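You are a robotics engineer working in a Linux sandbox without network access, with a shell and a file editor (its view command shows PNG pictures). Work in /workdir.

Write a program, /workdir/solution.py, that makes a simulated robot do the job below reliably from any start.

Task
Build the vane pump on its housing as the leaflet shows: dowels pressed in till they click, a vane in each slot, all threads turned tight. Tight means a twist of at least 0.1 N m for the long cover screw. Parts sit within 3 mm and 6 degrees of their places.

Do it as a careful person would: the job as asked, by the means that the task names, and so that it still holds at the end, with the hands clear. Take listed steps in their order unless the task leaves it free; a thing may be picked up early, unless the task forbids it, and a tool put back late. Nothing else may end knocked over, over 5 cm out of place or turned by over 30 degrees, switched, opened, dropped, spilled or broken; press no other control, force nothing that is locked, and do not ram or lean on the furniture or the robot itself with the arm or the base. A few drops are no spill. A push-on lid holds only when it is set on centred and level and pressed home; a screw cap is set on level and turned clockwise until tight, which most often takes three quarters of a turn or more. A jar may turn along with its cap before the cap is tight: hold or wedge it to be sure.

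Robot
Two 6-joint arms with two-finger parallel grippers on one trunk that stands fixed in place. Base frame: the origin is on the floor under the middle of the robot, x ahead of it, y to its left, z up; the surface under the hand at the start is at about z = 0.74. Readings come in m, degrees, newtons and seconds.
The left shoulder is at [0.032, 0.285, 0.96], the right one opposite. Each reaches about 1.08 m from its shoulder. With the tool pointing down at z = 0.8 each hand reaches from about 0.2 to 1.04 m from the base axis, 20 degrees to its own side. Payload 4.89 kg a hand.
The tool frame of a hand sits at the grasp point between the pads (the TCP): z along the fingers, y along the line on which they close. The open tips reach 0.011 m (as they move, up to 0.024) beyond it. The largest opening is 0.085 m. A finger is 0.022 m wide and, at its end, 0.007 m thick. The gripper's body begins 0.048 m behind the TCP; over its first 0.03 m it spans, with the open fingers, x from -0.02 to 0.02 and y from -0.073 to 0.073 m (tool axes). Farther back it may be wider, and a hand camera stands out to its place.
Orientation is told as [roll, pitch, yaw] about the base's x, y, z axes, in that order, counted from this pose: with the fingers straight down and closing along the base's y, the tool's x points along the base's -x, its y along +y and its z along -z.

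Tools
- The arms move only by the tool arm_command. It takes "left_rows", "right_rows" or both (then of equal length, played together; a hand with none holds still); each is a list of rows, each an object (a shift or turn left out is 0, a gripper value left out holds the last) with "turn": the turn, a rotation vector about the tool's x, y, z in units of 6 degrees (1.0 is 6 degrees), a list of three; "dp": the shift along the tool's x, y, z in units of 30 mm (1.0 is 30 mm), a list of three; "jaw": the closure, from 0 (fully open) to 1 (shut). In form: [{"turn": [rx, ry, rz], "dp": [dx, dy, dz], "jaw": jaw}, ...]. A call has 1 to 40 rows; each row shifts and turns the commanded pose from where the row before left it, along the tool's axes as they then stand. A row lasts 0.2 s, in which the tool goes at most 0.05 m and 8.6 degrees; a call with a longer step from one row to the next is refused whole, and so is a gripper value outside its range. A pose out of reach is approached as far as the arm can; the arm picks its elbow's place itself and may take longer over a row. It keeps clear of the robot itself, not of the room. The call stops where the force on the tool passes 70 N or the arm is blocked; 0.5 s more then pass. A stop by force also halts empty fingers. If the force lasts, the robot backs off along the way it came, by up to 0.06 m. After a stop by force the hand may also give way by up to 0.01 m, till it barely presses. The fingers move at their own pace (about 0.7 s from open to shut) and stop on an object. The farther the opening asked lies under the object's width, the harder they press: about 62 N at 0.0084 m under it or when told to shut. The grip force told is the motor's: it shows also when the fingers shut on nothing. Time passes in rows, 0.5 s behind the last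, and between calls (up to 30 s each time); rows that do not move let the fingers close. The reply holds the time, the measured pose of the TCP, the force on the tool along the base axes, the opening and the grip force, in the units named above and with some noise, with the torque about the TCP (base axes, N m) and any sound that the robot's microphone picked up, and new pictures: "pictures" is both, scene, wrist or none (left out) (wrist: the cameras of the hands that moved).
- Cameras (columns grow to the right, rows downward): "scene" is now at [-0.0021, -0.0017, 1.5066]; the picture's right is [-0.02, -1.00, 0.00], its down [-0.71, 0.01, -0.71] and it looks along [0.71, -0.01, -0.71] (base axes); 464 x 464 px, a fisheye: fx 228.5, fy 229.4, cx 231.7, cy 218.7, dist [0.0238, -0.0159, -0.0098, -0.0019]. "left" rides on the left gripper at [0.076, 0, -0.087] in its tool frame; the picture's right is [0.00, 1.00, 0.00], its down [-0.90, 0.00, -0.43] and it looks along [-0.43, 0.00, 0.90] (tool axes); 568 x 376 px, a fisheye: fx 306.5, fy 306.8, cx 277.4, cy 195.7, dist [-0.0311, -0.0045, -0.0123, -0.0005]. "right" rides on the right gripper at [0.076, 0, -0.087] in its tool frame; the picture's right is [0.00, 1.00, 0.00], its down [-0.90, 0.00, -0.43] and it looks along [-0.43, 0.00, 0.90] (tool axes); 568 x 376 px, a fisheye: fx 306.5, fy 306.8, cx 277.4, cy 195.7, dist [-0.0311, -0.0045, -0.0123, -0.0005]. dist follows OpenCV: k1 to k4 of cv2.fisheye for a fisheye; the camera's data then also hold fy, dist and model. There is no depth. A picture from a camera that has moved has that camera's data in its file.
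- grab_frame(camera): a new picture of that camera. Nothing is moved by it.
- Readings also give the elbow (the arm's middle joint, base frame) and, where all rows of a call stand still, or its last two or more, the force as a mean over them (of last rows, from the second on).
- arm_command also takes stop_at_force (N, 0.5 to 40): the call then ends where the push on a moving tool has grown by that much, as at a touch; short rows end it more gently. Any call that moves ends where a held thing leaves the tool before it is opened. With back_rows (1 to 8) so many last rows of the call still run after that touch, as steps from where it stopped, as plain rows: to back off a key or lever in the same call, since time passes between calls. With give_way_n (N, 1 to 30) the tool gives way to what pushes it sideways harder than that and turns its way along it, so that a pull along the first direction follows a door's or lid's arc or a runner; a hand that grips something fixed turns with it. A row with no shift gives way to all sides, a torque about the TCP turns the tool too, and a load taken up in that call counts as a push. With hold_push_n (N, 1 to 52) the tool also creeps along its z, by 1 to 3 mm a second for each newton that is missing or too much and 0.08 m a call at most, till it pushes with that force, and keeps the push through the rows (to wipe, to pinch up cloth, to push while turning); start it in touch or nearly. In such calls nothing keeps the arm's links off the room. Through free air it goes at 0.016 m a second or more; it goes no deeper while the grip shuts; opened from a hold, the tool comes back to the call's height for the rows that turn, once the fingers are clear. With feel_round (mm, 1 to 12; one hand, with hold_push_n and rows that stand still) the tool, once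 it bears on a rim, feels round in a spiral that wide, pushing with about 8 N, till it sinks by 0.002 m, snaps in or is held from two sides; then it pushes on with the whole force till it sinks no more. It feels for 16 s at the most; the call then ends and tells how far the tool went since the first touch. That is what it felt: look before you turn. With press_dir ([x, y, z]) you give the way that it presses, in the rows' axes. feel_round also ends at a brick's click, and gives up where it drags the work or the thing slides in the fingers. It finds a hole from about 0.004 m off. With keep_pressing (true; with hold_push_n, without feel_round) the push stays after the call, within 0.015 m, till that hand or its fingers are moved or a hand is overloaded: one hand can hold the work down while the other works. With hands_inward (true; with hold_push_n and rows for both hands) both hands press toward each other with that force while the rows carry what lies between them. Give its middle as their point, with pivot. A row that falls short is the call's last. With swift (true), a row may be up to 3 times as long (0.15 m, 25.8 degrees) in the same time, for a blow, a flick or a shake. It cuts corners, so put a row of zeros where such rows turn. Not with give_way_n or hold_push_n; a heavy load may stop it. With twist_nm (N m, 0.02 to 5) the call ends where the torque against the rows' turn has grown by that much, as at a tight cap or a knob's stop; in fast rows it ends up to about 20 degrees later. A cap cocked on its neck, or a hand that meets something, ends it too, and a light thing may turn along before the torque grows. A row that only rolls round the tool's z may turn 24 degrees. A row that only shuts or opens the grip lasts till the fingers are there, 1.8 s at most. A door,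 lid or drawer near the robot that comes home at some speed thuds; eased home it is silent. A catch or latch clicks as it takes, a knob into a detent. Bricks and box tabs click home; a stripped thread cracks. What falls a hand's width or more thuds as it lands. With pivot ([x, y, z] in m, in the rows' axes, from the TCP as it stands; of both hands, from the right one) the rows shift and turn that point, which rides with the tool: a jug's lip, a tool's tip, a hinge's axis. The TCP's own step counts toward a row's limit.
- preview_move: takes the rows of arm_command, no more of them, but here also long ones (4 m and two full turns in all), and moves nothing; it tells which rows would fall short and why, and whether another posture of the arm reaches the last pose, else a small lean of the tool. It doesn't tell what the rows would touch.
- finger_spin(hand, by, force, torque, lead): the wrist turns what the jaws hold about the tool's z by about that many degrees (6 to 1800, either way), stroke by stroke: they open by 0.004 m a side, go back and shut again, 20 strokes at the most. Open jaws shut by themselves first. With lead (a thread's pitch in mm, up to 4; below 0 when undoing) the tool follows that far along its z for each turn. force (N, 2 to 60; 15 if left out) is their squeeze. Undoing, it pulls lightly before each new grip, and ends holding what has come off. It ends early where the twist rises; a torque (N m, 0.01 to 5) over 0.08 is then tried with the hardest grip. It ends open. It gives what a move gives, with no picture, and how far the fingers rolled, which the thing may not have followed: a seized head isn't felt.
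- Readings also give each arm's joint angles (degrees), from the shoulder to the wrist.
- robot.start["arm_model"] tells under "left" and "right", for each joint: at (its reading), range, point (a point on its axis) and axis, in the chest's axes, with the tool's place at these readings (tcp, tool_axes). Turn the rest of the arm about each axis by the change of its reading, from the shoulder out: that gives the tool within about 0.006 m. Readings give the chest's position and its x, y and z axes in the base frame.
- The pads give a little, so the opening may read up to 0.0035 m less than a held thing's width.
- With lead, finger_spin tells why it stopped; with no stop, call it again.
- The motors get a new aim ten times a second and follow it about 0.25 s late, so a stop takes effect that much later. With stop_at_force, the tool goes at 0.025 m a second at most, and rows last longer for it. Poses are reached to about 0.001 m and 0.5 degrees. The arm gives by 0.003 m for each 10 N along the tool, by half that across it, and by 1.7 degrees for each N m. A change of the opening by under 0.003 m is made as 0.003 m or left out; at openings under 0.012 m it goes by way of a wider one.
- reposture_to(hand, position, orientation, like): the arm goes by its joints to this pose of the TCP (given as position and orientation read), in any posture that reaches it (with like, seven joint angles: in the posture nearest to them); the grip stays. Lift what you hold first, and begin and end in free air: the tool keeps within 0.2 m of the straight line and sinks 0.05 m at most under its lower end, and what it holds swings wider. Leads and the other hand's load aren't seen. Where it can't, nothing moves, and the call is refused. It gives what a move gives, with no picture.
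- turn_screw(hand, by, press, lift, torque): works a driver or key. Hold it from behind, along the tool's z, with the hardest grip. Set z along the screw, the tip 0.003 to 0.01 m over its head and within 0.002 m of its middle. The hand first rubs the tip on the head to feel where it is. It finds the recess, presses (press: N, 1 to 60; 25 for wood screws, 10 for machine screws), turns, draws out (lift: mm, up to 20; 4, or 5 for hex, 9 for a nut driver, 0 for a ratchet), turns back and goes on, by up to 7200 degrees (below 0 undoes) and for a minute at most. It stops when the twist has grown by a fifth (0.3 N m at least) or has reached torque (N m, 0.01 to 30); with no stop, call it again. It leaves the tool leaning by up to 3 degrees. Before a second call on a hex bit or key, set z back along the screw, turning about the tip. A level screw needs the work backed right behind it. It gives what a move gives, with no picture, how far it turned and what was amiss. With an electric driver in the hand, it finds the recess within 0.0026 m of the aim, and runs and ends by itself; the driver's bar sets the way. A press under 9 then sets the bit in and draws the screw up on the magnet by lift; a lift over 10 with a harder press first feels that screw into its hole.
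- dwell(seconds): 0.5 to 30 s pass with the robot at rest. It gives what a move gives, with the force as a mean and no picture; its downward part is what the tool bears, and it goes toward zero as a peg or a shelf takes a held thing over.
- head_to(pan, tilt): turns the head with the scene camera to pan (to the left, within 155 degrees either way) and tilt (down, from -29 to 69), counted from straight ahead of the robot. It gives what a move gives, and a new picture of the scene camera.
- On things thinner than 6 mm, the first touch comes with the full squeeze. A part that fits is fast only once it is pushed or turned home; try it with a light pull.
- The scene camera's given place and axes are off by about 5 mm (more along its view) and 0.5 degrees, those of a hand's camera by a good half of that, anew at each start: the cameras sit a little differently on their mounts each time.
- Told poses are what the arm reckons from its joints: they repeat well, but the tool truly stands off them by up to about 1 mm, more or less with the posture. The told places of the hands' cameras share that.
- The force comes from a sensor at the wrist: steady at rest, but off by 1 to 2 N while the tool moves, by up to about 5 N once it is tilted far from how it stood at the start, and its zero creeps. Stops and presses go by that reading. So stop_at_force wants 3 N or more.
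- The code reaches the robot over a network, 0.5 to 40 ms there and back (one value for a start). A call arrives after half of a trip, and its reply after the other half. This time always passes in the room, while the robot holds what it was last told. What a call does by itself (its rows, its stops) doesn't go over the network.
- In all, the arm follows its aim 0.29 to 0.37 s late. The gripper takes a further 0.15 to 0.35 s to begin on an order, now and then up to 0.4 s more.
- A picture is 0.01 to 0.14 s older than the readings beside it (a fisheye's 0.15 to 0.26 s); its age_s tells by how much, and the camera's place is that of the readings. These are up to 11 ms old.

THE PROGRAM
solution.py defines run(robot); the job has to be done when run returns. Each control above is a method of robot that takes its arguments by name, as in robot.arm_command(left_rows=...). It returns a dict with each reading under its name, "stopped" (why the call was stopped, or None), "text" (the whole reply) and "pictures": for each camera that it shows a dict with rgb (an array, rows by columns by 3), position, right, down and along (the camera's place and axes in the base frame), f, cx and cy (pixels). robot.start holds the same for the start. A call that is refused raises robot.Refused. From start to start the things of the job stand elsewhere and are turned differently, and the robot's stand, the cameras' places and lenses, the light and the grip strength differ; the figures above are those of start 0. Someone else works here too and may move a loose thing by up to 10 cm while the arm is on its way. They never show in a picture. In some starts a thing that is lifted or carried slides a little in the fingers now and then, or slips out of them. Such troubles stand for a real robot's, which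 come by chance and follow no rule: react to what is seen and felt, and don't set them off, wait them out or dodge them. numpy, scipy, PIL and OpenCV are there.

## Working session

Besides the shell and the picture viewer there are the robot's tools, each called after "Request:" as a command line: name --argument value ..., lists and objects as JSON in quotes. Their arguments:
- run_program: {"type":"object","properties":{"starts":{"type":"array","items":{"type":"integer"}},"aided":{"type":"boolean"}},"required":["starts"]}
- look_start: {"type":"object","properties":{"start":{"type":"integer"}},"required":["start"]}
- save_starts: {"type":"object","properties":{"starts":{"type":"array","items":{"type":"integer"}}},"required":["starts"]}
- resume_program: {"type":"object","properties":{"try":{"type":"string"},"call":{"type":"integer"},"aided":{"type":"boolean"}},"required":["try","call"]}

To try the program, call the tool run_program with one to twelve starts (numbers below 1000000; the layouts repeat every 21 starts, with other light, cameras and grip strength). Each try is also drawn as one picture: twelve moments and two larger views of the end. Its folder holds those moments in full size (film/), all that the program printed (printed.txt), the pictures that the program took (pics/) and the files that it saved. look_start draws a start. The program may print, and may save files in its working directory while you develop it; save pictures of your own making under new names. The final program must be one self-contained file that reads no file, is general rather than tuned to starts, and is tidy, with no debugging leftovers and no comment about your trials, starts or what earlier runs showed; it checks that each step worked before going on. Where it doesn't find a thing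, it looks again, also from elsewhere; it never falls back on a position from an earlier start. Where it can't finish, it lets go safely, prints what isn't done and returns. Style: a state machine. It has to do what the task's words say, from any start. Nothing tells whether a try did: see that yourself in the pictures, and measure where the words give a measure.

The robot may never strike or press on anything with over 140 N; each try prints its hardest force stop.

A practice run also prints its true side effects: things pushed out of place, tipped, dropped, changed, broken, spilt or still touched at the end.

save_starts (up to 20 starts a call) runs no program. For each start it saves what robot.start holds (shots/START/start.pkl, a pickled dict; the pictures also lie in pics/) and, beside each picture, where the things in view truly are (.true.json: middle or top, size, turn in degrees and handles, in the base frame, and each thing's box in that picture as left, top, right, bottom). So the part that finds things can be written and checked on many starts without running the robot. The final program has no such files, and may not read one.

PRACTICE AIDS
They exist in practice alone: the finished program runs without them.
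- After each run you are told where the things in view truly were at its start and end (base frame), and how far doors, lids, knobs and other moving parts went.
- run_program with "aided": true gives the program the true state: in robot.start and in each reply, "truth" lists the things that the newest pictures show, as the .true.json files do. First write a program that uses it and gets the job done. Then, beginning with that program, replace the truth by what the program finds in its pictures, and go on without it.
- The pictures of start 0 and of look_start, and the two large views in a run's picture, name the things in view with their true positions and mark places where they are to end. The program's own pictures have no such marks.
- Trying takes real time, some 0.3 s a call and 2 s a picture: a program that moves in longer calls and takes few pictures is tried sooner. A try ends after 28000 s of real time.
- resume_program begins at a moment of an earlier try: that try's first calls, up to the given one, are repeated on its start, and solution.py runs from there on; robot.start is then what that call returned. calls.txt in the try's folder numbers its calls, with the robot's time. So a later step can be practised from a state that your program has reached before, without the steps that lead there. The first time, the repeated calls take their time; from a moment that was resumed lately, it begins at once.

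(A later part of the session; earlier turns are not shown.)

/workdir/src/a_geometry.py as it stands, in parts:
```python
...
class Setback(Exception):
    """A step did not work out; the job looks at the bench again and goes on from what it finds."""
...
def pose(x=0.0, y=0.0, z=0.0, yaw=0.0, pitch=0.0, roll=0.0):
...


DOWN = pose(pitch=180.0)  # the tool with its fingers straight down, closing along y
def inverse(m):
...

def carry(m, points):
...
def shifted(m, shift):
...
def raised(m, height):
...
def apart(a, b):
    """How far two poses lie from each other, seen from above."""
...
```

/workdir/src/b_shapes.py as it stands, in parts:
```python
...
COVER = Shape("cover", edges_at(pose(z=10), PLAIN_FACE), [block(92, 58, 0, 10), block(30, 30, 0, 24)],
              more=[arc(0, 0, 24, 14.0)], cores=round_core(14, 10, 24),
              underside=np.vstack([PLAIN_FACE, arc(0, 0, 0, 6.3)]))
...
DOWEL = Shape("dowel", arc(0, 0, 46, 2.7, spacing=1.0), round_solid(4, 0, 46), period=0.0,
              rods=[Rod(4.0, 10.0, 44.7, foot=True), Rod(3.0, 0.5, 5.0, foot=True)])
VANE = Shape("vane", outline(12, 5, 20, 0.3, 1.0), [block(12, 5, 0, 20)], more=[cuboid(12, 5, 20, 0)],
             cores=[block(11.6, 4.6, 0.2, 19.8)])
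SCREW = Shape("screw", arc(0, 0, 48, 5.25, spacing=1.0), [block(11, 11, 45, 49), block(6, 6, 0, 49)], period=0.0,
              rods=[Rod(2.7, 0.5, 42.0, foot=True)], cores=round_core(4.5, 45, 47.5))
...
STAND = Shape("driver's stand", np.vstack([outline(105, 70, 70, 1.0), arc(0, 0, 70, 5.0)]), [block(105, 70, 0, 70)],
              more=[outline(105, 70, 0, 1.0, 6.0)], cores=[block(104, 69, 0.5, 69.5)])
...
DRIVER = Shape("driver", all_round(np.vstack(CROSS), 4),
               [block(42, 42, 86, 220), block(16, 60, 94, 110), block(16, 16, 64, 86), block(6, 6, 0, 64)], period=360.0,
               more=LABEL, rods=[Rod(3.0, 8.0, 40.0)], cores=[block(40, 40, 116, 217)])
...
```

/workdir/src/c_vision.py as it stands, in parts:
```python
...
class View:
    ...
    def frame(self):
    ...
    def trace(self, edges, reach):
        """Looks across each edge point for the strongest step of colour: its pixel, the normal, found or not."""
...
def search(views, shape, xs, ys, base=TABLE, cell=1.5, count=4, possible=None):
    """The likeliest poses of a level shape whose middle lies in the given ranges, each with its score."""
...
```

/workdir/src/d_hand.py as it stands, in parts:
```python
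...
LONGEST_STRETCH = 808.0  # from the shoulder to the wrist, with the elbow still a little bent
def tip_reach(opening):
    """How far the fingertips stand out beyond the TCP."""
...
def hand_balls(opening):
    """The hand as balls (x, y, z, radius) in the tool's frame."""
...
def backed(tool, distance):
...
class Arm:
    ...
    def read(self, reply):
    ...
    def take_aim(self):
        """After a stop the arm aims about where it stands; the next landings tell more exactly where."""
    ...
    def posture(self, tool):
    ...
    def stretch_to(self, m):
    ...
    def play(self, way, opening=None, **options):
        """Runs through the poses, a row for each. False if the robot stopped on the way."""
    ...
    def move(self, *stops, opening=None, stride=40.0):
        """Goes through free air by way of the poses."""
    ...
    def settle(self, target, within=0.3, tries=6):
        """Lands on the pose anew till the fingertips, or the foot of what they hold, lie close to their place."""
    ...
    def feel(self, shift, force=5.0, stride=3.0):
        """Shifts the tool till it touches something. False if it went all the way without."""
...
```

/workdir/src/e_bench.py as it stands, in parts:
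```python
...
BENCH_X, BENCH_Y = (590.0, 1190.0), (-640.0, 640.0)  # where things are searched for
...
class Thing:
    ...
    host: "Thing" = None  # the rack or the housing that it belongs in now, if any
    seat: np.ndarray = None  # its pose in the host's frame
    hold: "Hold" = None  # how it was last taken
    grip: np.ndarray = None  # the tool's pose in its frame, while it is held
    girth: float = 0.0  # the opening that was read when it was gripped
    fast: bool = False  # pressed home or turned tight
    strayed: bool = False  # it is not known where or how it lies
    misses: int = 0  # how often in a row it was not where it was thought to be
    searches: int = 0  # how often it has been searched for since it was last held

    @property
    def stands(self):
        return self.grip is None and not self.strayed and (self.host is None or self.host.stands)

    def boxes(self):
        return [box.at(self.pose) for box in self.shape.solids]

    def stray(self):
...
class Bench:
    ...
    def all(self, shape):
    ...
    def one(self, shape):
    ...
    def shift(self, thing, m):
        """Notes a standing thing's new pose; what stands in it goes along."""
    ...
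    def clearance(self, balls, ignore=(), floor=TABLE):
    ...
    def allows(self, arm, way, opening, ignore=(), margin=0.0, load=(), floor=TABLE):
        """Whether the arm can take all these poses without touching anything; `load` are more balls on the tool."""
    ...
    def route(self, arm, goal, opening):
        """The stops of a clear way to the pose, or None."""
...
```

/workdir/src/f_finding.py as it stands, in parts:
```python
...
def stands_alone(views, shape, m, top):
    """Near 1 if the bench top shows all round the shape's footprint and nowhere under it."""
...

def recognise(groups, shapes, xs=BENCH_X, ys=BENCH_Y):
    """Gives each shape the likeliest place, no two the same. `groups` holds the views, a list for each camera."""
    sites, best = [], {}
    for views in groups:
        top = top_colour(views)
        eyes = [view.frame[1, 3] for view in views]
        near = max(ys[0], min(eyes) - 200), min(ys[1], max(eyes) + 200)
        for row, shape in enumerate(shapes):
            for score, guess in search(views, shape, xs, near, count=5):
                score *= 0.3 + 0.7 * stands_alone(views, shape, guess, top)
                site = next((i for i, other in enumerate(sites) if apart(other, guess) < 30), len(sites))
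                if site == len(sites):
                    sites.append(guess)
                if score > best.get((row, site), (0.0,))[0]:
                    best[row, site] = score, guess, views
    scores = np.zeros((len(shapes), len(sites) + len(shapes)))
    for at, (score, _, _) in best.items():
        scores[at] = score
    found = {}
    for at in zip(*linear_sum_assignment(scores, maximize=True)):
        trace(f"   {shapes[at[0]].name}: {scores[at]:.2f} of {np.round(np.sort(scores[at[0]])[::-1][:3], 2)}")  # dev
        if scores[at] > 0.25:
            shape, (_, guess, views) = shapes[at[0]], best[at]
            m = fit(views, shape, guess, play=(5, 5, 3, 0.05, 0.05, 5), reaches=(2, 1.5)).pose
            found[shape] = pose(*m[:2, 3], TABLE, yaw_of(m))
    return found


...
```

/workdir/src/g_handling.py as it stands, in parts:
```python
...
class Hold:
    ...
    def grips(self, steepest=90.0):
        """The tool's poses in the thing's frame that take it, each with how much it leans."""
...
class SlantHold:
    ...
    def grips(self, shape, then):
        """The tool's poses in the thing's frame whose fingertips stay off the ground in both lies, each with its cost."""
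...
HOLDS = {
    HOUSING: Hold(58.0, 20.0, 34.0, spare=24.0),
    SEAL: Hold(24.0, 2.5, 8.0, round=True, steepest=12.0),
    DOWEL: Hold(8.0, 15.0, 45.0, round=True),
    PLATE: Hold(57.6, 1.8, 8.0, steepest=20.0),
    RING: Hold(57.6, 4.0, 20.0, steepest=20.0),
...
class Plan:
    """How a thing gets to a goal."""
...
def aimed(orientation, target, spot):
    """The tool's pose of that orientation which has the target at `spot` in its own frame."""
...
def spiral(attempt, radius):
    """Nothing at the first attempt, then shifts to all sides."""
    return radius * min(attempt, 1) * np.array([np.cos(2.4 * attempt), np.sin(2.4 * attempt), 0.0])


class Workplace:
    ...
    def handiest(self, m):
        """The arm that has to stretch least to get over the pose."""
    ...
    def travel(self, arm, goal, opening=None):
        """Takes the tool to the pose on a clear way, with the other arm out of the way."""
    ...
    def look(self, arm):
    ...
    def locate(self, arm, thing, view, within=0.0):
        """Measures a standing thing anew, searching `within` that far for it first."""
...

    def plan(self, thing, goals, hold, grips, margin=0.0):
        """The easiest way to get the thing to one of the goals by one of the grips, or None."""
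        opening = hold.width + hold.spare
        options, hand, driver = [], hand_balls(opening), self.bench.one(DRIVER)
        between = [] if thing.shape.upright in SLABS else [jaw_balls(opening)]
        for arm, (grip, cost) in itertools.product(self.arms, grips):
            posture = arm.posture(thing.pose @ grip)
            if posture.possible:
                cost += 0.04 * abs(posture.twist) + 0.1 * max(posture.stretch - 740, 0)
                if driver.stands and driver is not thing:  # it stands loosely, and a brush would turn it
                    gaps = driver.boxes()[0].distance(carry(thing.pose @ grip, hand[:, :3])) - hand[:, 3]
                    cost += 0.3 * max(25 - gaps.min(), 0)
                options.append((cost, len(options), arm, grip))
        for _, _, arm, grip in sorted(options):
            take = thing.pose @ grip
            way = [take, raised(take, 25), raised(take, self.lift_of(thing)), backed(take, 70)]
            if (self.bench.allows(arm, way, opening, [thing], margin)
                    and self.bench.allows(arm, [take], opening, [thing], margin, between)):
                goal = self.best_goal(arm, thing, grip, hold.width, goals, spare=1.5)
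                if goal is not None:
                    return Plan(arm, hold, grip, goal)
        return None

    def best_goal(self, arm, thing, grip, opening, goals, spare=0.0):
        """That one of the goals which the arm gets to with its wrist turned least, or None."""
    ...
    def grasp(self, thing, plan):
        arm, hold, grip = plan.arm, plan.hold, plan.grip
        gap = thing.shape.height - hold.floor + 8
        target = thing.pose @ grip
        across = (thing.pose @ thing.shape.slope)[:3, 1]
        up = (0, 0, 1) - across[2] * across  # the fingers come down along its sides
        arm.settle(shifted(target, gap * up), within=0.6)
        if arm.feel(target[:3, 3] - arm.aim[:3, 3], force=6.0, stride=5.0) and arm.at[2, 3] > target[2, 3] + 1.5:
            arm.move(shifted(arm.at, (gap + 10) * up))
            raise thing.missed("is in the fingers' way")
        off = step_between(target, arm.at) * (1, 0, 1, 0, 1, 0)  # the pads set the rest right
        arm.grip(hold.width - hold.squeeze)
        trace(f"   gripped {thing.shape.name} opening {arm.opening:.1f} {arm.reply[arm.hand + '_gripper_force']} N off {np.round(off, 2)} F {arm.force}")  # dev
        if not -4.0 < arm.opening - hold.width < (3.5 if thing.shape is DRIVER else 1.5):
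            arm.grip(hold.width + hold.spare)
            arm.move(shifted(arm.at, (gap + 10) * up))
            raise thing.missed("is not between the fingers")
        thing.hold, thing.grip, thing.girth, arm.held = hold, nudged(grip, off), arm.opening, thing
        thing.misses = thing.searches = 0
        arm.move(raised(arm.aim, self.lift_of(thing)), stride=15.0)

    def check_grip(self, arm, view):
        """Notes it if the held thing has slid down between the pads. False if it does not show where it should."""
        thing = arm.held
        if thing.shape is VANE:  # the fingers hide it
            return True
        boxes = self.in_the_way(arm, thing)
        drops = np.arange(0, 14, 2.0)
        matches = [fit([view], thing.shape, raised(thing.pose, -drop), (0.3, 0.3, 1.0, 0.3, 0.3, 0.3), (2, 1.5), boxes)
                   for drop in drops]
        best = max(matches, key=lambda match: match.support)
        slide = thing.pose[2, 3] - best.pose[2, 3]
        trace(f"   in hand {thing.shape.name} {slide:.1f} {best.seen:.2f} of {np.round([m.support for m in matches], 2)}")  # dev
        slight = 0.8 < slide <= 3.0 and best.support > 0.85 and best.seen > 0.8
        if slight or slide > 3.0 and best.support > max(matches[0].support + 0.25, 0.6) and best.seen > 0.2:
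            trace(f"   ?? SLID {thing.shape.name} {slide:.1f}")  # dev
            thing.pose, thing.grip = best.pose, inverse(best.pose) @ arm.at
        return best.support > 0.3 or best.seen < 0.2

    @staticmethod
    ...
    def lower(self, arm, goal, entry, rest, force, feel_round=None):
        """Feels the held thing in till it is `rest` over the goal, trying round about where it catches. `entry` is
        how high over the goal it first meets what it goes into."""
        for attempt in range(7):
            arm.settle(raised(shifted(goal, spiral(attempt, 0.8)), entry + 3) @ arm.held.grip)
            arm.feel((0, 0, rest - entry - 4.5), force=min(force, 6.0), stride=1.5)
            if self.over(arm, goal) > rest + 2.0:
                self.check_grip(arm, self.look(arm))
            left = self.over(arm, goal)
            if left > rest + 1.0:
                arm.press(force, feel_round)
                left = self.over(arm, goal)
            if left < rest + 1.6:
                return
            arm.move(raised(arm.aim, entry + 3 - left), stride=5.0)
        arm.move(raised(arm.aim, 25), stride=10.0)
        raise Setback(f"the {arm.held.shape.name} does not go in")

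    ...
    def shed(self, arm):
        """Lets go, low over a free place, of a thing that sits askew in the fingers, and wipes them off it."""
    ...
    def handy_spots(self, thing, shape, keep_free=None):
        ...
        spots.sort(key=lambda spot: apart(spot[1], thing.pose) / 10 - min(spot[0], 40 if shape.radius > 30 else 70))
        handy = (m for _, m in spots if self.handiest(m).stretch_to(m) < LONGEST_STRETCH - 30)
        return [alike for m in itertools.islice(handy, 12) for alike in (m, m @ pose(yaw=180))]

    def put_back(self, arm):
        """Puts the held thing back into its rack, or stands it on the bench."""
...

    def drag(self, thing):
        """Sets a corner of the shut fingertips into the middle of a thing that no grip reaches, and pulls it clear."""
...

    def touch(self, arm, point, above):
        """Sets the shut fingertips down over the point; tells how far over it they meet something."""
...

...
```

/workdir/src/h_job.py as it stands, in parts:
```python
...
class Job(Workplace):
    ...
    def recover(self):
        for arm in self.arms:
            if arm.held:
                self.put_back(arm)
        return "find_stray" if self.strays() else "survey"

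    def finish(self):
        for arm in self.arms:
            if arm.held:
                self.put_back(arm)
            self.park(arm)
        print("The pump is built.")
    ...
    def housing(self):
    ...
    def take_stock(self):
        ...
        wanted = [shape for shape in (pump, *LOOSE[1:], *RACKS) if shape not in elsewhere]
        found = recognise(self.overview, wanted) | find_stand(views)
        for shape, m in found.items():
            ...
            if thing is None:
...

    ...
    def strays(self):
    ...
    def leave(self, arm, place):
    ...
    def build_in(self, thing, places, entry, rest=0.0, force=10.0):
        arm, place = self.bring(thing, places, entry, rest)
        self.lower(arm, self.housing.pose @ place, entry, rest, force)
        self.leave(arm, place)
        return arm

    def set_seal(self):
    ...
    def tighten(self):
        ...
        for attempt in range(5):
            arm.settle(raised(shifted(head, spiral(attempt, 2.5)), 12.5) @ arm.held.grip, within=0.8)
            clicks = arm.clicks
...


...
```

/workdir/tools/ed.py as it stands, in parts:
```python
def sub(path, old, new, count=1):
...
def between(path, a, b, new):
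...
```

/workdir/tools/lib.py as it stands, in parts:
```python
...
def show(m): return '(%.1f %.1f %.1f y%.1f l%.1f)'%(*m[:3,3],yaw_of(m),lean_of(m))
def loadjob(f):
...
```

View /workdir/view/a.png

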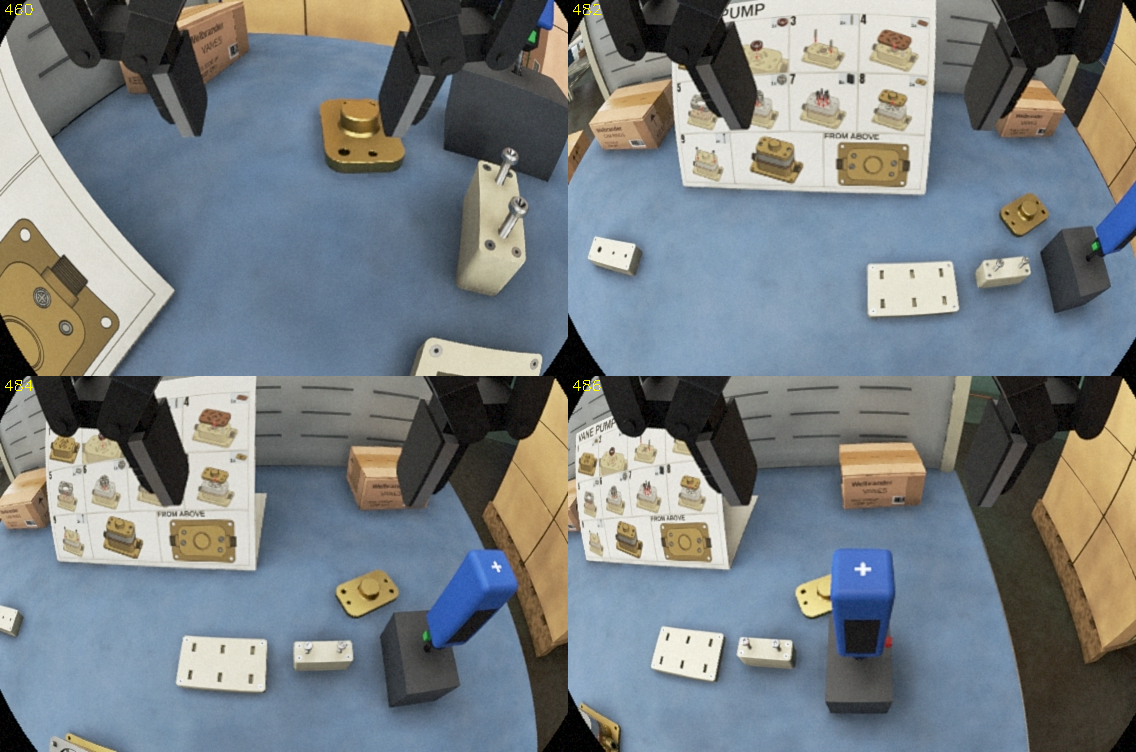

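```bash
cd /workdir; cat > tools/t52.py <<'E'
exec(open('/workdir/tools/lib.py').read())
j=loadjob('/workdir/runs/055_start15/snap_0514_set_cover.pkl')
for t in j.bench.things:
    if t.host is None or t.shape is DRIVER: print(t.shape.name,show(t.pose),[(np.round(b.frame[:3,3]).tolist(),b.half.tolist()) for b in t.shape.solids] if t.shape in (DRIVER,STAND,COVER) else '')
th=j.bench.one(COVER); hold=HOLDS[COVER]; arm=j.arms[1]; op=hold.width+hold.spare
hand=hand_balls(op)
for grip,c in hold.grips():
    take=th.pose@grip; p=arm.posture(take)
    if abs(c%2)>0 or c>60: continue
    way=[take, raised(take, 25), raised(take, 45), backed(take, 70)]
    cl=[j.bench.clearance(np.c_[carry(m,hand[:,:3]),hand[:,3]],[th]) for m in way]
    ca=[j.bench.clearance(arm.posture(m).balls,[th]) for m in way]
    if abs(take[2,1])<.01: print(show(take@DOWN),np.round(take[:3,2],2),'st %.0f tw %.0f'%(p.stretch,p.twist),np.round(cl),np.round(ca))
E
OMP_NUM_THREADS=1 python tools/t52.py 2>&1 | tail -60 | cut -c1-220
```

```text
housing (672.3 -49.9 740.0 y89.5 l0.0) 
cover (972.8 -424.8 740.0 y114.6 l0.0) [([0.0, 0.0, 5.0], [46.0, 29.0, 5.0]), ([0.0, 0.0, 12.0], [15.0, 15.0, 12.0])]
dowel rack (869.8 269.5 740.0 y89.8 l0.0) 
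vane rack (859.7 -219.9 740.0 y90.0 l0.0) 
screw rack (869.3 -349.8 740.0 y92.0 l0.0) 
driver's stand (849.7 -469.3 740.0 y0.0 l0.0) [([0.0, 0.0, 35.0], [52.5, 35.0, 35.0])]
driver (849.7 -469.3 746.0 y0.0 l0.0) [([0.0, 0.0, 153.0], [21.0, 21.0, 67.0]), ([0.0, 0.0, 102.0], [8.0, 30.0, 8.0]), ([0.0, 0.0, 75.0], [8.0, 8.0, 11.0]), ([0.0, 0.0, 32.0], [3.0, 3.0, 32.0])]
(972.8 -424.8 761.7 y114.6 l0.0) [-0.  0. -1.] st 804 tw 123 [ 1. 10. 21. 26.] [-21.   4.  24.  49.]
(973.7 -426.7 762.7 y114.6 l6.0) [-0.04  0.1  -0.99] st 817 tw 125 [ 3. 13. 21. 30.] [-15.  10.  30.  55.]
(971.9 -422.9 762.7 y114.6 l6.0) [ 0.04 -0.1  -0.99] st 793 tw 122 [-2.  9. 20. 23.] [-27.  -2.  18.  43.]
(974.2 -427.9 763.3 y114.6 l10.0) [-0.07  0.16 -0.98] st 825 tw 126 [ 5. 14. 22. 32.] [-11.  14.  33.  58.]
(971.4 -421.7 763.3 y114.6 l10.0) [ 0.07 -0.16 -0.98] st 786 tw 121 [-4.  8. 19. 22.] [-32.  -7.  13.  37.]
(974.8 -429.2 763.8 y114.6 l14.0) [-0.1   0.22 -0.97] st 834 tw 127 [ 5. 16. 22. 34.] [-5. 18. 37. 63.]
(970.8 -420.4 763.8 y114.6 l14.0) [ 0.1  -0.22 -0.97] st 779 tw 121 [-6.  7. 19. 22.] [-39. -14.   6.  30.]
(975.2 -430.1 764.1 y114.6 l18.0) [-0.13  0.28 -0.95] st 844 tw 129 [ 5. 17. 23. 36.] [ 3. 24. 42. 66.]
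(970.4 -419.5 764.1 y114.6 l18.0) [ 0.13 -0.28 -0.95] st 773 tw 120 [-7.  6. 18. 23.] [-46. -21.  -1.  21.]
(975.0 -429.7 764.4 y114.6 l22.0) [-0.16  0.34 -0.93] st 852 tw 130 [ 5. 17. 22. 37.] [ 8. 27. 45. 70.]
(970.6 -419.9 764.4 y114.6 l22.0) [ 0.16 -0.34 -0.93] st 768 tw 120 [-7.  5. 18. 23.] [-54. -30. -10.  13.]
(975.1 -429.9 764.5 y114.6 l26.0) [-0.18  0.4  -0.9 ] st 862 tw 132 [ 5. 18. 22. 38.] [14. 32. 48. 76.]
(970.5 -419.7 764.5 y114.6 l26.0) [ 0.18 -0.4  -0.9 ] st 764 tw 120 [-6.  5. 18. 23.] [-54. -39. -19.   7.]
(975.3 -430.4 764.5 y114.6 l30.0) [-0.21  0.45 -0.87] st 871 tw 134 [ 5. 18. 22. 39.] [22. 38. 53. 81.]
(970.3 -419.2 764.5 y114.6 l30.0) [ 0.21 -0.45 -0.87] st 760 tw 120 [-5.  4. 18. 24.] [-43. -40. -26.   7.]
(975.7 -431.0 764.5 y114.6 l34.0) [-0.23  0.51 -0.83] st 882 tw 136 [ 5. 18. 23. 41.] [32. 45. 59. 73.]
(969.9 -418.6 764.5 y114.6 l34.0) [ 0.23 -0.51 -0.83] st 756 tw 120 [-3.  4. 18. 25.] [-30. -30. -25.  11.]
(976.0 -431.9 764.3 y114.6 l38.0) [-0.26  0.56 -0.79] st 892 tw 138 [ 4. 19. 23. 42.] [43. 55. 66. 71.]
(969.6 -417.7 764.3 y114.6 l38.0) [ 0.26 -0.56 -0.79] st 754 tw 120 [-1.  5. 17. 27.] [-18. -18. -18.  21.]
(976.5 -432.8 764.0 y114.6 l42.0) [-0.28  0.61 -0.74] st 903 tw 140 [ 4. 19. 23. 43.] [56. 65. 75. 65.]
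(969.1 -416.8 764.0 y114.6 l42.0) [ 0.28 -0.61 -0.74] st 752 tw 120 [ 2.  6. 17. 28.] [-7. -7. -7. 34.]
(972.8 -424.8 761.7 y-65.4 l0.0) [ 0. -0. -1.] st 804 tw -57 [ 1. 10. 21. 26.] [-21.   4.  24.  49.]
(971.9 -422.9 762.7 y-65.4 l6.0) [ 0.04 -0.1  -0.99] st 793 tw -58 [-2.  9. 20. 23.] [-27.  -2.  18.  43.]
(973.7 -426.7 762.7 y-65.4 l6.0) [-0.04  0.1  -0.99] st 817 tw -55 [ 3. 13. 21. 30.] [-15.  10.  30.  55.]
(971.4 -421.7 763.3 y-65.4 l10.0) [ 0.07 -0.16 -0.98] st 786 tw -59 [-4.  8. 19. 22.] [-32.  -7.  13.  37.]
(974.2 -427.9 763.3 y-65.4 l10.0) [-0.07  0.16 -0.98] st 825 tw -54 [ 5. 14. 22. 32.] [-11.  14.  33.  58.]
(970.8 -420.4 763.8 y-65.4 l14.0) [ 0.1  -0.22 -0.97] st 779 tw -59 [-6.  7. 19. 22.] [-39. -14.   6.  30.]
(974.8 -429.2 763.8 y-65.4 l14.0) [-0.1   0.22 -0.97] st 834 tw -53 [ 5. 16. 22. 34.] [-5. 18. 37. 63.]
(970.4 -419.5 764.1 y-65.4 l18.0) [ 0.13 -0.28 -0.95] st 773 tw -60 [-7.  6. 18. 23.] [-46. -21.  -1.  21.]
(975.2 -430.1 764.1 y-65.4 l18.0) [-0.13  0.28 -0.95] st 844 tw -51 [ 5. 17. 23. 36.] [ 3. 24. 42. 66.]
(970.6 -419.9 764.4 y-65.4 l22.0) [ 0.16 -0.34 -0.93] st 768 tw -60 [-7.  5. 18. 23.] [-54. -30. -10.  13.]
(975.0 -429.7 764.4 y-65.4 l22.0) [-0.16  0.34 -0.93] st 852 tw -50 [ 5. 17. 22. 37.] [ 8. 27. 45. 70.]
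(970.5 -419.7 764.5 y-65.4 l26.0) [ 0.18 -0.4  -0.9 ] st 764 tw -60 [-6.  5. 18. 23.] [-54. -39. -19.   7.]
(975.1 -429.9 764.5 y-65.4 l26.0) [-0.18  0.4  -0.9 ] st 862 tw -48 [ 5. 18. 22. 38.] [14. 32. 48. 76.]
(970.3 -419.2 764.5 y-65.4 l30.0) [ 0.21 -0.45 -0.87] st 760 tw -60 [-5.  4. 18. 24.] [-43. -40. -26.   7.]
(975.3 -430.4 764.5 y-65.4 l30.0) [-0.21  0.45 -0.87] st 871 tw -46 [ 5. 18. 22. 39.] [22. 38. 53. 81.]
(969.9 -418.6 764.5 y-65.4 l34.0) [ 0.23 -0.51 -0.83] st 756 tw -60 [-3.  4. 18. 25.] [-30. -30. -25.  11.]
(975.7 -431.0 764.5 y-65.4 l34.0) [-0.23  0.51 -0.83] st 882 tw -44 [ 5. 18. 23. 41.] [32. 45. 59. 73.]
(969.6 -417.7 764.3 y-65.4 l38.0) [ 0.26 -0.56 -0.79] st 754 tw -60 [-1.  5. 17. 27.] [-18. -18. -18.  21.]
(976.0 -431.9 764.3 y-65.4 l38.0) [-0.26  0.56 -0.79] st 892 tw -42 [ 4. 19. 23. 42.] [43. 55. 66. 71.]
(969.1 -416.8 764.0 y-65.4 l42.0) [ 0.28 -0.61 -0.74] st 752 tw -60 [ 2.  6. 17. 28.] [-7. -7. -7. 34.]
(976.5 -432.8 764.0 y-65.4 l42.0) [-0.28  0.61 -0.74] st 903 tw -40 [ 4. 19. 23. 43.] [56. 65. 75. 65.]
```

```bash
cd /workdir; grep -l drag runs/*/log.txt | while read f; do grep -A3 "drag" $f | grep -E "drag|locate" | head -4 | sed "s|^|$(dirname $f | cut -c6-) |" | cut -c1-150; done | grep -v "^05[45]" | head -40; grep -B8 -A3 "shifted in" runs/055_start5/log.txt | cut -c1-150; grep -h "shifted in" runs/05*/log.txt runs/04[89]*/log.txt | cut -c1-100
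```

```text
033_start5  133 #51     drag left by [-40. 100.   0.] pitch 28 turn 45
033_start5  135 #52     locate housing (985.5 10.9 739.7 y82.9 l0.0) moved [-0.43 -1.86 -0.61] sup 0.99 seen 0.82
033_start5  140 #53     locate housing (950.0 99.5 739.8 y85.9 l0.0) moved [-10.77  -5.84   3.07] sup 0.97 seen 0.82
041_start16  435 #237    drag left by [-120.  100.    0.] pitch 24 turn 45
041_start16  437 #238    locate cam ring (978.8 26.0 740.4 y91.5 l0.0) moved [ 1.43 -0.83  0.5 ] sup 1.00 seen 1.00
041_start16  443 #239    locate cam ring (878.6 109.6 740.2 y98.7 l0.0) moved [-16.94 -19.38   7.17] sup 1.00 seen 0.93
041_start5  160 #68     drag left by [-50. 100.   0.] pitch 28 turn 45
041_start5  163 #69     locate housing (985.5 11.1 739.7 y82.7 l0.0) moved [-0.41 -1.49  0.69] sup 0.98 seen 0.82
041_start5  168 #70     locate housing (934.7 112.2 740.0 y86.0 l0.0) moved [1.07 0.98 3.27] sup 0.05 seen 0.82
041_start5  195 #79     drag left by [-40. 100.   0.] pitch 24 turn 45
043_start26   85 #32     drag left by [-50. 100.   0.] pitch 28 turn 45
043_start26   87 #33     locate housing (985.3 10.8 739.7 y82.7 l0.0) moved [ 0.71 -1.1   1.07] sup 0.97 seen 0.82
043_start26   92 #34     locate housing (940.5 97.9 739.8 y85.6 l0.0) moved [-12.11  -6.84   2.95] sup 0.97 seen 0.82
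053_start47   84 #32     drag left by [-50. 100.   0.] pitch 28 turn 45
053_start47   86 #33     locate housing (985.0 10.2 739.9 y82.8 l0.0) moved [-0.77 -0.29 -1.08] sup 0.97 seen 0.83
053_start47   91 #34     locate housing (941.4 99.4 739.7 y85.6 l0.0) moved [-9.95 -7.66  2.86] sup 0.98 seen 0.83
 206 #133    plan left take (920.0 258.1 792.6 y-10.0 l0.0) put (702.6 -51.0 807.6 y-25.7 l0.0)
 208 #134    locate dowel rack (919.8 270.0 740.1 y90.0 l0.0) moved [-0.05  0.12  0.06] sup 0.98 seen 1.00
 210 #135    locate dowel (920.3 258.2 753.0 y90.0 l0.0) moved [ 0.17 -0.43  0.  ] sup 1.00 seen 0.86
 211 #135    settle 0 miss 0.16 [ 0.18  0.07  0.38  0.   -0.1   0.22]
 213 #135    gripped dowel opening 8.0 56.7 N off [-0.57  0.   -0.12  0.   -0.1   0.  ] F [0.7 0.  0.7]
 216 #136    pump [ 0.34 -0.14  0.02] sup 0.86 seen 0.91
 216 #143    in hand dowel 0.0 0.32 of [0. 0. 0. 0. 0. 0. 0.]
 218 #150    in hand dowel 0.0 0.32 of [0. 0. 0. 0. 0. 0. 0.]
 218 #150 !! set_dowel: the dowel has shifted in the fingers
 218 #150 == recover  t=442 cpu=59
 220 #157    in hand dowel 0.0 0.32 of [0. 0. 0. 0. 0. 0. 0.]
 220 #158    locate dowel rack (920.0 270.1 740.1 y89.9 l0.0) moved [ 0.03 -0.18 -0.11] sup 0.96 seen 0.89
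 438 #16  !! set_screw: the screw has shifted in the fingers
 507 #257 !! set_screw: the screw has shifted in the fingers
 139 #75  !! set_dowel: the dowel has shifted in the fingers
 218 #150 !! set_dowel: the dowel has shifted in the fingers
```

```bash
cd /workdir; cat src/b_shapes.py | sed -n 95,212p
```

```text
    underside: np.ndarray = None  # the edges that show when it lies face down

    def __post_init__(self):
        self.edges = np.vstack([self.face] + self.more)
        self.radius = float(np.hypot(self.edges[:, 0], self.edges[:, 1]).max())
        self.height = max(box.lattice(50.0)[:, 2].max() for box in self.solids)
        self.upright, self.lie, self.slope, self.tilt = self, np.eye(4), np.eye(4), 0.0

    def seen_from(self, eye):
        if self.underside is not None and eye[2] < 0:
            return self.underside
        return np.vstack([self.edges] + [rod.outline(eye) for rod in self.rods])


class Toppled(Shape):
    """A shape that has fallen over, its middle that `high`. Its frame lies on the bench under the middle, and `lie` is
    the upright shape's pose in that frame: without `roll` it fell the way of x."""

    def __init__(self, upright, pitch, high, rods=(), spin=0.0, period=360.0, roll=0.0):
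        slope = pose(pitch=pitch, roll=roll)
        lie = raised(slope, high) @ pose(z=-upright.height / 2, yaw=spin)
        cores = [core for rod in rods for core in round_core(rod.radius, rod.bottom + 0.3, rod.top)] or upright.cores
        self.lines = [] if rods else [edges_at(lie, upright.edges)]
        self.rods = [replace(rod, frame=lie) for rod in rods]
        cores, above = [core.at(lie) for core in cores], np.array([0.1, 0.1, 2000.0])
        face = self.seen_from(above)
        face = face[(np.abs(face[:, 5]) < 0.85) & ~np.any([core.hides(above, face[:, :3]) for core in cores], 0)]
        step = min(high / 2, 6.0)
        face[:, 2], face[:, 5] = high + step * np.round((face[:, 2] - high) / step), 0.0
        face[:, 3:] /= np.linalg.norm(face[:, 3:], axis=1, keepdims=True)
        super().__init__(f"toppled {upright.name}", face, [box.at(lie) for box in upright.solids], period, [], self.rods, cores)
        self.upright, self.lie, self.slope, self.tilt = upright, lie, slope, max(round(lean_of(lie), 1), 0.1)

    def seen_from(self, eye):
        return np.vstack(self.lines + [rod.outline(eye) for rod in self.rods])


def turned_alike(shape, m):
    """All the poses in which the shape looks the same."""
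    return [m @ pose(yaw=yaw) for yaw in np.arange(0, 360, shape.period or 15.0)]


def rounded_core(bottom, top):
    return [block(91, 36, bottom, top - 0.3), block(83, 49, bottom, top - 0.3), block(70, 57, bottom, top - 0.3)]


def round_solid(radius, bottom, top):
    return [block(2 * radius, 1.16 * radius, bottom, top).at(pose(yaw=yaw)) for yaw in (0, 60, 120)]


def round_core(radius, bottom, top):
    return [block(1.8 * radius, 0.8 * radius, bottom, top - 0.3).at(pose(yaw=yaw)) for yaw in (0, 45, 90, 135)]


FLANGE = [outline(124, 80, 7, 8.0, 4.0)] + [arc(x, y, 7, 3.15) for x in (-54, 54) for y in (-32, 32)]
HOUSING = Shape("housing", np.vstack([face(34, 3.15, 2.95, 92, 58), ports(34), arc(0, 0, 34, 12.25)]),
                [block(124, 80, 0, 7), block(92, 58, 0, 34), block(131, 26, 7, 33)], more=FLANGE,
                cores=rounded_core(7, 34) + [block(131, 24, 8, 31)])
PLAIN_FACE = face(0, 4.3, 3.4)
PLATE_FACE = np.vstack([PLAIN_FACE, ports(0), arc(0, 0, 0, 6.45)])
RING_FACE = np.vstack([PLAIN_FACE, arc(0, 0, 0, 26.1, radius_y=21.65)])
PLATE = Shape("port plate", edges_at(pose(z=8), PLATE_FACE), [block(92, 58, 0, 8)], underside=PLATE_FACE)
RING = Shape("cam ring", edges_at(pose(z=20), RING_FACE), [block(92, 58, 0, 20)], underside=RING_FACE)
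COVER = Shape("cover", edges_at(pose(z=10), PLAIN_FACE), [block(92, 58, 0, 10), block(30, 30, 0, 24)],
              more=[arc(0, 0, 24, 14.0)], cores=round_core(14, 10, 24),
              underside=np.vstack([PLAIN_FACE, arc(0, 0, 0, 6.3)]))
LAYERS = (PLATE, RING, COVER)
SLABS = (HOUSING, *LAYERS)  # when they fall, they may come to rest at any slant
ROTOR = Shape("rotor", rotor_face(38.7), [block(42, 42, 19, 38.7)] + round_solid(6, 0, 51), period=60.0,
              more=[arc(0, 0, 51, 4.83)], cores=round_core(6, 38.7, 50))
SEAL = Shape("lip seal", np.vstack([arc(0, 0, 8, r, spacing=2.0) for r in (7.0, 10.3)]), [block(24, 24, 0, 8)], period=0.0)
DOWEL = Shape("dowel", arc(0, 0, 46, 2.7, spacing=1.0), round_solid(4, 0, 46), period=0.0,
              rods=[Rod(4.0, 10.0, 44.7, foot=True), Rod(3.0, 0.5, 5.0, foot=True)])
VANE = Shape("vane", outline(12, 5, 20, 0.3, 1.0), [block(12, 5, 0, 20)], more=[cuboid(12, 5, 20, 0)],
             cores=[block(11.6, 4.6, 0.2, 19.8)])
SCREW = Shape("screw", arc(0, 0, 48, 5.25, spacing=1.0), [block(11, 11, 45, 49), block(6, 6, 0, 49)], period=0.0,
              rods=[Rod(2.7, 0.5, 42.0, foot=True)], cores=round_core(4.5, 45, 47.5))
DOWEL_RACK = Shape("dowel rack", outline(124, 48, 23, 4.0), [block(124, 48, 0, 23)])
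VANE_RACK = Shape("vane rack", outline(116, 72, 11, 4.0), [block(116, 72, 0, 11)])
SCREW_RACK = Shape("screw rack", outline(73, 28.5, 32, 4.5), [block(73, 29, 0, 32)])
STAND = Shape("driver's stand", np.vstack([outline(105, 70, 70, 1.0), arc(0, 0, 70, 5.0)]), [block(105, 70, 0, 70)],
              more=[outline(105, 70, 0, 1.0, 6.0)], cores=[block(104, 69, 0.5, 69.5)])
CROSS = [line((1.5, y, 220), (5.25, y, 220), 1.0) for y in (-1.4, 1.4)] + [line((5.25, -1.4, 220), (5.25, 1.4, 220), 1.4)]
LABEL = ([line((-20.6, y, 127), (-20.6, y, 189), 4.0) for y in (-13, 13)]
         + [line((-20.6, -13, z), (-20.6, 13, z)) for z in (125.5, 190.5)])
DRIVER = Shape("driver", all_round(np.vstack(CROSS), 4),
               [block(42, 42, 86, 220), block(16, 60, 94, 110), block(16, 16, 64, 86), block(6, 6, 0, 64)], period=360.0,
               more=LABEL, rods=[Rod(3.0, 8.0, 40.0)], cores=[block(40, 40, 116, 217)])

ROTOR_RODS = (Rod(6.0, 0.6, 19.0, foot=True), Rod(20.8, 19.0, 38.7, True, True), Rod(6.0, 38.7, 50.4, crown=True))
SCREW_RODS = (Rod(2.7, 0.3, 45.0, foot=True), Rod(5.25, 45.0, 48.5, True, True))
DOWEL_RODS = (Rod(2.9, 0.4, 9.5, foot=True), Rod(3.8, 11.0, 42.0), Rod(2.7, 45.0, 45.5, crown=True))
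SEAL_RODS = (Rod(12.0, 0.0, 8.0, True, True),)
ROTOR_TIPPED = Toppled(ROTOR, 51.0, 20.2, ROTOR_RODS)
ROTOR_ON_RIM = Toppled(ROTOR, 90.0, 20.7, ROTOR_RODS)
ROTOR_OVER = Toppled(ROTOR, 141.4, 23.3, ROTOR_RODS)
SEAL_ON_RIM = Toppled(SEAL, 90.0, 12.0, SEAL_RODS)
SEAL_OVER = Toppled(SEAL, 180.0, 4.0, SEAL_RODS, period=0.0)
DOWEL_LYING = Toppled(DOWEL, 90.0, 4.0, DOWEL_RODS)
DOWEL_LEANING = Toppled(DOWEL, 36.0, 16.0, DOWEL_RODS)  # with its stub caught in the mouth of a hole
SCREW_LYING = Toppled(SCREW, 86.8, 4.1, SCREW_RODS)
SCREW_OVER = Toppled(SCREW, 180.0, 24.5, SCREW_RODS, period=0.0)
VANE_FLAT = Toppled(VANE, 90.0, 2.5, spin=90.0, period=180.0)
VANE_ON_EDGE = Toppled(VANE, 90.0, 6.0, period=180.0)
TOPPLED = (ROTOR_TIPPED, ROTOR_ON_RIM, ROTOR_OVER, SEAL_ON_RIM, SEAL_OVER, DOWEL_LYING, SCREW_LYING, SCREW_OVER,
           VANE_FLAT, VANE_ON_EDGE, *(Toppled(layer, 90.0, 45.8, spin=end) for layer in LAYERS for end in (0, 180)))


def as_toppled(shape, m):
    """The toppled shape and the level pose that describe a thing of that pose, whatever its slant."""
    yaw, pitch, roll = Rotation.from_matrix(m[:3, :3]).as_euler("ZYX", degrees=True)
    x, y, z = carry(m, (0, 0, shape.height / 2))
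    return Toppled(shape, pitch, z - TABLE, roll=roll), pose(x, y, TABLE, yaw)


def lies_of(shape):
    """All the ways in which that kind of thing can rest, the more upright first."""
    return [shape.upright] + [other for other in TOPPLED if other.upright is shape.upright]
```

```bash
cd /workdir; for k in dowel screw "lip seal" rotor; do echo "$k"; grep -h "in hand $k" runs/04[89]*/log.txt runs/05*/log.txt | sed -E 's/.*in hand [a-z ]+ (-?[0-9.]+) ([0-9.]+) of \[(.*)\]/\1 \2 \3/' | awk '{m=0; for(i=3;i<=NF;i++) if($i>m)m=$i; printf "%.1f/%.1f\n", m, $2}' | sort | uniq -c | sort -k2 | tr '\n' ';' | tr -s ' '; echo; done; OMP_NUM_THREADS=1 python tools/pc.py 055_start5 210 216 218 220 box=180,100,380,300 S=1.8 C=4
```

```text
dowel
 3 0.0/0.2; 5 0.0/0.3; 1 0.2/0.4; 1 0.4/0.2; 4 0.5/0.2; 5 0.5/0.3; 1 0.5/0.4; 4 0.6/0.2; 19 0.6/0.3; 3 0.6/0.4; 1 0.6/0.6; 4 0.7/0.2; 39 0.7/0.3; 5 0.7/0.4; 5 0.8/0.2; 42 0.8/0.3; 5 0.8/0.4; 8 0.9/0.3; 2 0.9/0.5; 1 1.0/0.3;
screw
 4 0.0/0.3; 1 0.1/0.7; 2 0.2/0.7; 1 0.3/0.6; 4 0.3/0.7; 1 0.4/0.8; 1 0.6/0.7; 4 0.6/0.8; 10 0.7/0.6; 8 0.7/0.7; 14 0.7/0.8; 1 0.8/0.5; 11 0.8/0.6; 27 0.8/0.7; 44 0.8/0.8; 2 0.9/0.6; 1 0.9/0.7; 16 0.9/0.8;
lip seal
 2 0.8/1.0; 4 0.9/0.9; 22 0.9/1.0; 14 1.0/0.9; 31 1.0/1.0;
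rotor
 1 0.6/0.4; 4 0.7/0.4; 7 0.8/0.4; 24 0.9/0.4; 6 1.0/0.4;
```

View /workdir/view/a.png

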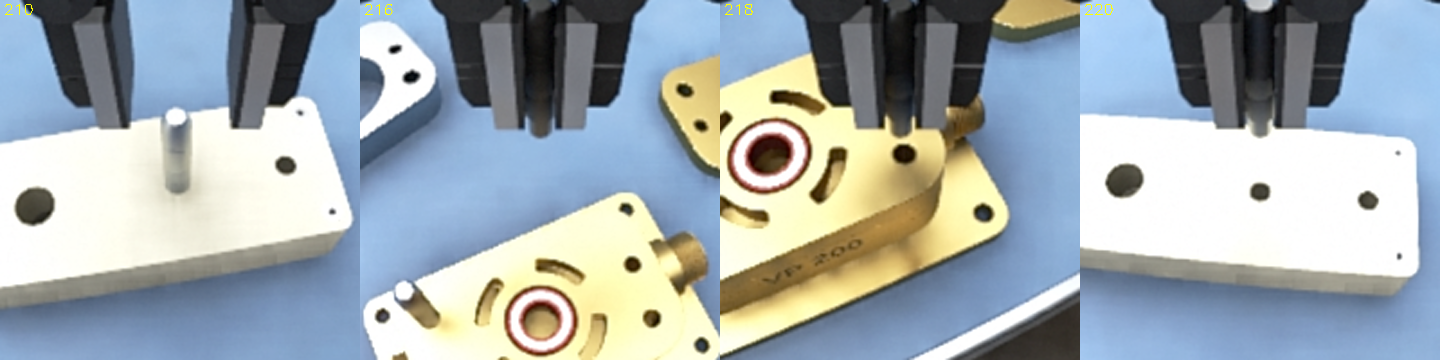

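```bash
cd /workdir; cat tools/ed.py; cp -r src src_old5; cat > /tmp/e1.py <<'E'
exec(open('/workdir/tools/ed.py').read())
sub('g','''    return radius * min(attempt, 1) * np.array([np.cos(2.4 * attempt), np.sin(2.4 * attempt), 0.0])''',
'''    return radius * np.sqrt(attempt) * np.array([np.cos(2.4 * attempt), np.sin(2.4 * attempt), 0.0])''')
sub('g','''Nothing at the first attempt, then shifts to all sides.''','''Nothing at the first attempt, then ever wider shifts to all sides.''')
sub('h','spiral(attempt, 2.5)','spiral(attempt, 1.8)')
sub('g','''    def plan(self, thing, goals, hold, grips, margin=0.0):
        """The easiest way to get the thing to one of the goals by one of the grips, or None."""
''','''    def takes(self, thing, m, hold, grips, margin=0.0):
        """The arms and grips that get at the thing if it has that pose, the easiest first."""
''')
sub('g','''            posture = arm.posture(thing.pose @ grip)
            if posture.possible:''','''            posture = arm.posture(m @ grip)
            if posture.possible:''')
sub('g','carry(thing.pose @ grip, hand[:, :3])','carry(m @ grip, hand[:, :3])')
sub('g','''            take = thing.pose @ grip
''','''            take = m @ grip
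''')
sub('g','''                goal = self.best_goal(arm, thing, grip, hold.width, goals, spare=1.5)
                if goal is not None:
                    return Plan(arm, hold, grip, goal)
        return None
''','''                yield arm, grip

    def plan(self, thing, goals, hold, grips, margin=0.0):
        """The easiest way to get the thing to one of the goals by one of the grips, or None."""
        for arm, grip in self.takes(thing, thing.pose, hold, grips, margin):
            goal = self.best_goal(arm, thing, grip, hold.width, goals, spare=1.5)
            if goal is not None:
                return Plan(arm, hold, grip, goal)
        return None
''')
sub('g','''        return best.support > 0.3 or best.seen < 0.2
''','''        return best.support > 0.3 or best.seen < 0.2 or thing.shape is DOWEL  # a dowel mirrors the dark pads
''')
sub('g','''        for attempt in range(7):
            arm.settle(raised(shifted(goal, spiral(attempt, 0.8)), entry + 3) @ arm.held.grip)''',
'''        enough = entry - 12.0 if arm.held.shape is SCREW else rest + 1.6  # once let go, a screw slides in by itself
        for attempt in range(8):
            arm.settle(raised(shifted(goal, spiral(attempt, 0.65)), entry + 3) @ arm.held.grip)''')
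sub('g','''            if left < rest + 1.6:
                return
''','''            if left < enough:
                return left
''')
sub('g','''        how high over the goal it first meets what it goes into."""''','''        how high over the goal it first meets what it goes into. Tells how high over the goal it has come to."""''')
sub('g','''        handy = (m for _, m in spots if self.handiest(m).stretch_to(m) < LONGEST_STRETCH - 30)
''','''        arms = [arm for arm in self.arms if arm.held is thing] or self.arms
        handy = (m for _, m in spots if min(arm.stretch_to(m) for arm in arms) < LONGEST_STRETCH - 30)
''')
s=open('/workdir/src/g_handling.py').read()
a=s.index('    def drag(self, thing):'); b=s.index('    def touch(self, arm')
s=s[:a]+'''    def hook(self, arm, thing):
        """The tool's pose in the thing's frame with a corner of the shut fingertips on its middle, and a pull from there,
        if possible one after which a grip gets at the thing."""
        shape, hold = thing.shape, HOLDS[thing.shape.upright]
        grips = [(grip, lean) for grip, lean in hold.grips() if abs(grip[2, 1]) < 0.01]
        pulls = self.pulls(arm, thing)
        freeing = (pull for pull in pulls if any(self.takes(thing, shifted(thing.pose, pull), hold, grips, 4.0)))
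        corners = np.array([(x, y, tip_reach(0)) for x in (-11, 11) for y in (-7, 7)])
        heading = arm.posture(thing.pose @ DOWN).heading
        middle = carry(thing.pose @ shape.lie, (0, 0, shape.upright.height / 2)) + (0, 0, shape.upright.height / 2)
        for pull in itertools.chain(itertools.islice(freeing, 8), pulls[:8]):
            for swing, pitch, turn in itertools.product((0, 25, -25, 50, -50), range(20, 52, 4), (45, -45, 0, 90, -90)):
                orientation = pose(yaw=heading + swing, pitch=-pitch) @ DOWN @ pose(yaw=turn)
                hook = aimed(orientation, middle, corners[carry(orientation, corners)[:, 2].argmin()])
                way = [shifted(raised(hook, height), share * pull) for height in (50, -6) for share in (0, 0.5, 1)]
                if self.bench.allows(arm, way, 0.0, [thing]) and self.bench.route(arm, way[0], 0.0):
                    trace(f"   drag {arm.hand} by {pull} swing {swing} pitch {pitch} turn {turn}")  # dev
                    return inverse(thing.pose) @ hook, pull
        raise Setback(f"the {shape.name} is out of reach")

    def drag(self, thing):
        """Pulls a thing that no grip reaches clear with the fingertips, pressing harder each time. They follow it down
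        where it slides off what it leans on."""
        arm, shape = self.handiest(thing.pose), thing.shape
        push = (16 if shape.upright is COVER else 6) + 5 * thing.drags  # the cover has no bore to hook into
        if push > 36:
            raise Setback(f"the {shape.name} does not come free")
        hook, pull = self.hook(arm, thing)
        self.travel(arm, raised(thing.pose @ hook, 50), 0.0)
        if not shape.tilt:
            self.locate(arm, thing, self.look(arm), within=14.0)
        thing.drags += 1
        arm.move(raised(thing.pose @ hook, 25))
        arm.feel((0, 0, -33), stride=2.5)
        arm.play(arm.between(arm.aim, shifted(arm.aim, pull), 3.0), hold_push_n=push, press_dir=(-arm.aim[2, :3]).tolist())
        arm.take_aim()
        self.bench.shift(thing, shifted(thing.pose, pull))
        arm.move(raised(arm.aim, 56), stride=15.0)
        if shape.tilt:
            thing.searches = 0
            thing.stray()
        else:
            self.locate(arm, thing, self.look(arm), within=25.0)

'''+s[b:]
open('/workdir/src/g_handling.py','w').write(s)
sub('g','thing.misses = thing.searches = 0','thing.misses = thing.searches = thing.drags = 0')
sub('e','''    searches: int = 0  # how often it has been searched for since it was last held
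''','''    searches: int = 0  # how often it has been searched for since it was last moved
    drags: int = 0  # how often it has been dragged since it was last held
''')
sub('f','''def recognise(groups, shapes, xs=BENCH_X, ys=BENCH_Y):
    """Gives each shape the likeliest place, no two the same. `groups` holds the views, a list for each camera."""''',
'''def recognise(groups, shapes, bench):
    """Gives each shape the likeliest place, no two the same, and rather the one where it is known to be. `groups` holds
    the views, a list for each camera."""''')
sub('f','''        near = max(ys[0], min(eyes) - 200), min(ys[1], max(eyes) + 200)
        for row, shape in enumerate(shapes):
            for score, guess in search(views, shape, xs, near, count=5):
                score *= 0.3 + 0.7 * stands_alone(views, shape, guess, top)
''','''        near = max(BENCH_Y[0], min(eyes) - 200), min(BENCH_Y[1], max(eyes) + 200)
        for row, shape in enumerate(shapes):
            for score, guess in search(views, shape, BENCH_X, near, count=5):
                score *= 0.3 + 0.7 * stands_alone(views, shape, guess, top)
                if any(apart(thing.pose, guess) < 10 and not thing.misses for thing in bench.all(shape)):
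                    score *= 1.25
''')
sub('h','recognise(self.overview, wanted)','recognise(self.overview, wanted, self.bench)')
sub('h','''        for arm in self.arms:
            if arm.held:
                self.put_back(arm)
        return "find_stray" if self.strays() else "survey"
''','''        for arm in self.arms:
            if arm.held:
                try:
                    self.put_back(arm)
                except Setback:
                    if arm.held and arm.held.shape in (DOWEL, VANE, SCREW):  # it sits askew, or its place is blocked
                        self.shed(arm)
                    raise
        return "find_stray" if self.strays() else "survey"
''')
sub('h','''        self.lower(arm, self.housing.pose @ place, entry, rest, force)
        self.leave(arm, place)
        return arm
''','''        left = self.lower(arm, self.housing.pose @ place, entry, rest, force)
        self.leave(arm, place)
        if left > rest + 1.6 and self.touch(arm, carry(thing.pose, (0, 0, thing.shape.height + rest)), left + 4) > 3:
            arm.move(raised(arm.aim, 30))
            raise Setback(f"the {thing.shape.name} has stuck")
        return arm
''')
E
python /tmp/e1.py 2>&1 | tail -3 | cut -c1-200; grep -n "def sub" -A6 tools/ed.py | head -1
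```

```text
def sub(path, old, new, count=1):
    path='/workdir/src/'+path if not path.startswith('/') else path
    import glob
    path=glob.glob(path+'*')[0] if not path.endswith('.py') else path
    s=open(path).read()
    assert s.count(old)>=1, ('missing',path,old[:70])
    assert count!=1 or s.count(old)==1, ('ambiguous',path,old[:70])
    open(path,'w').write(s.replace(old,new))
def between(path, a, b, new):
    import glob
    path=glob.glob('/workdir/src/'+path+'*')[0]
    s=open(path).read(); i=s.index(a); j=s.index(b,i+1) if b else len(s)
    open(path,'w').write(s[:i]+new+s[j:])
1:def sub(path, old, new, count=1):
```

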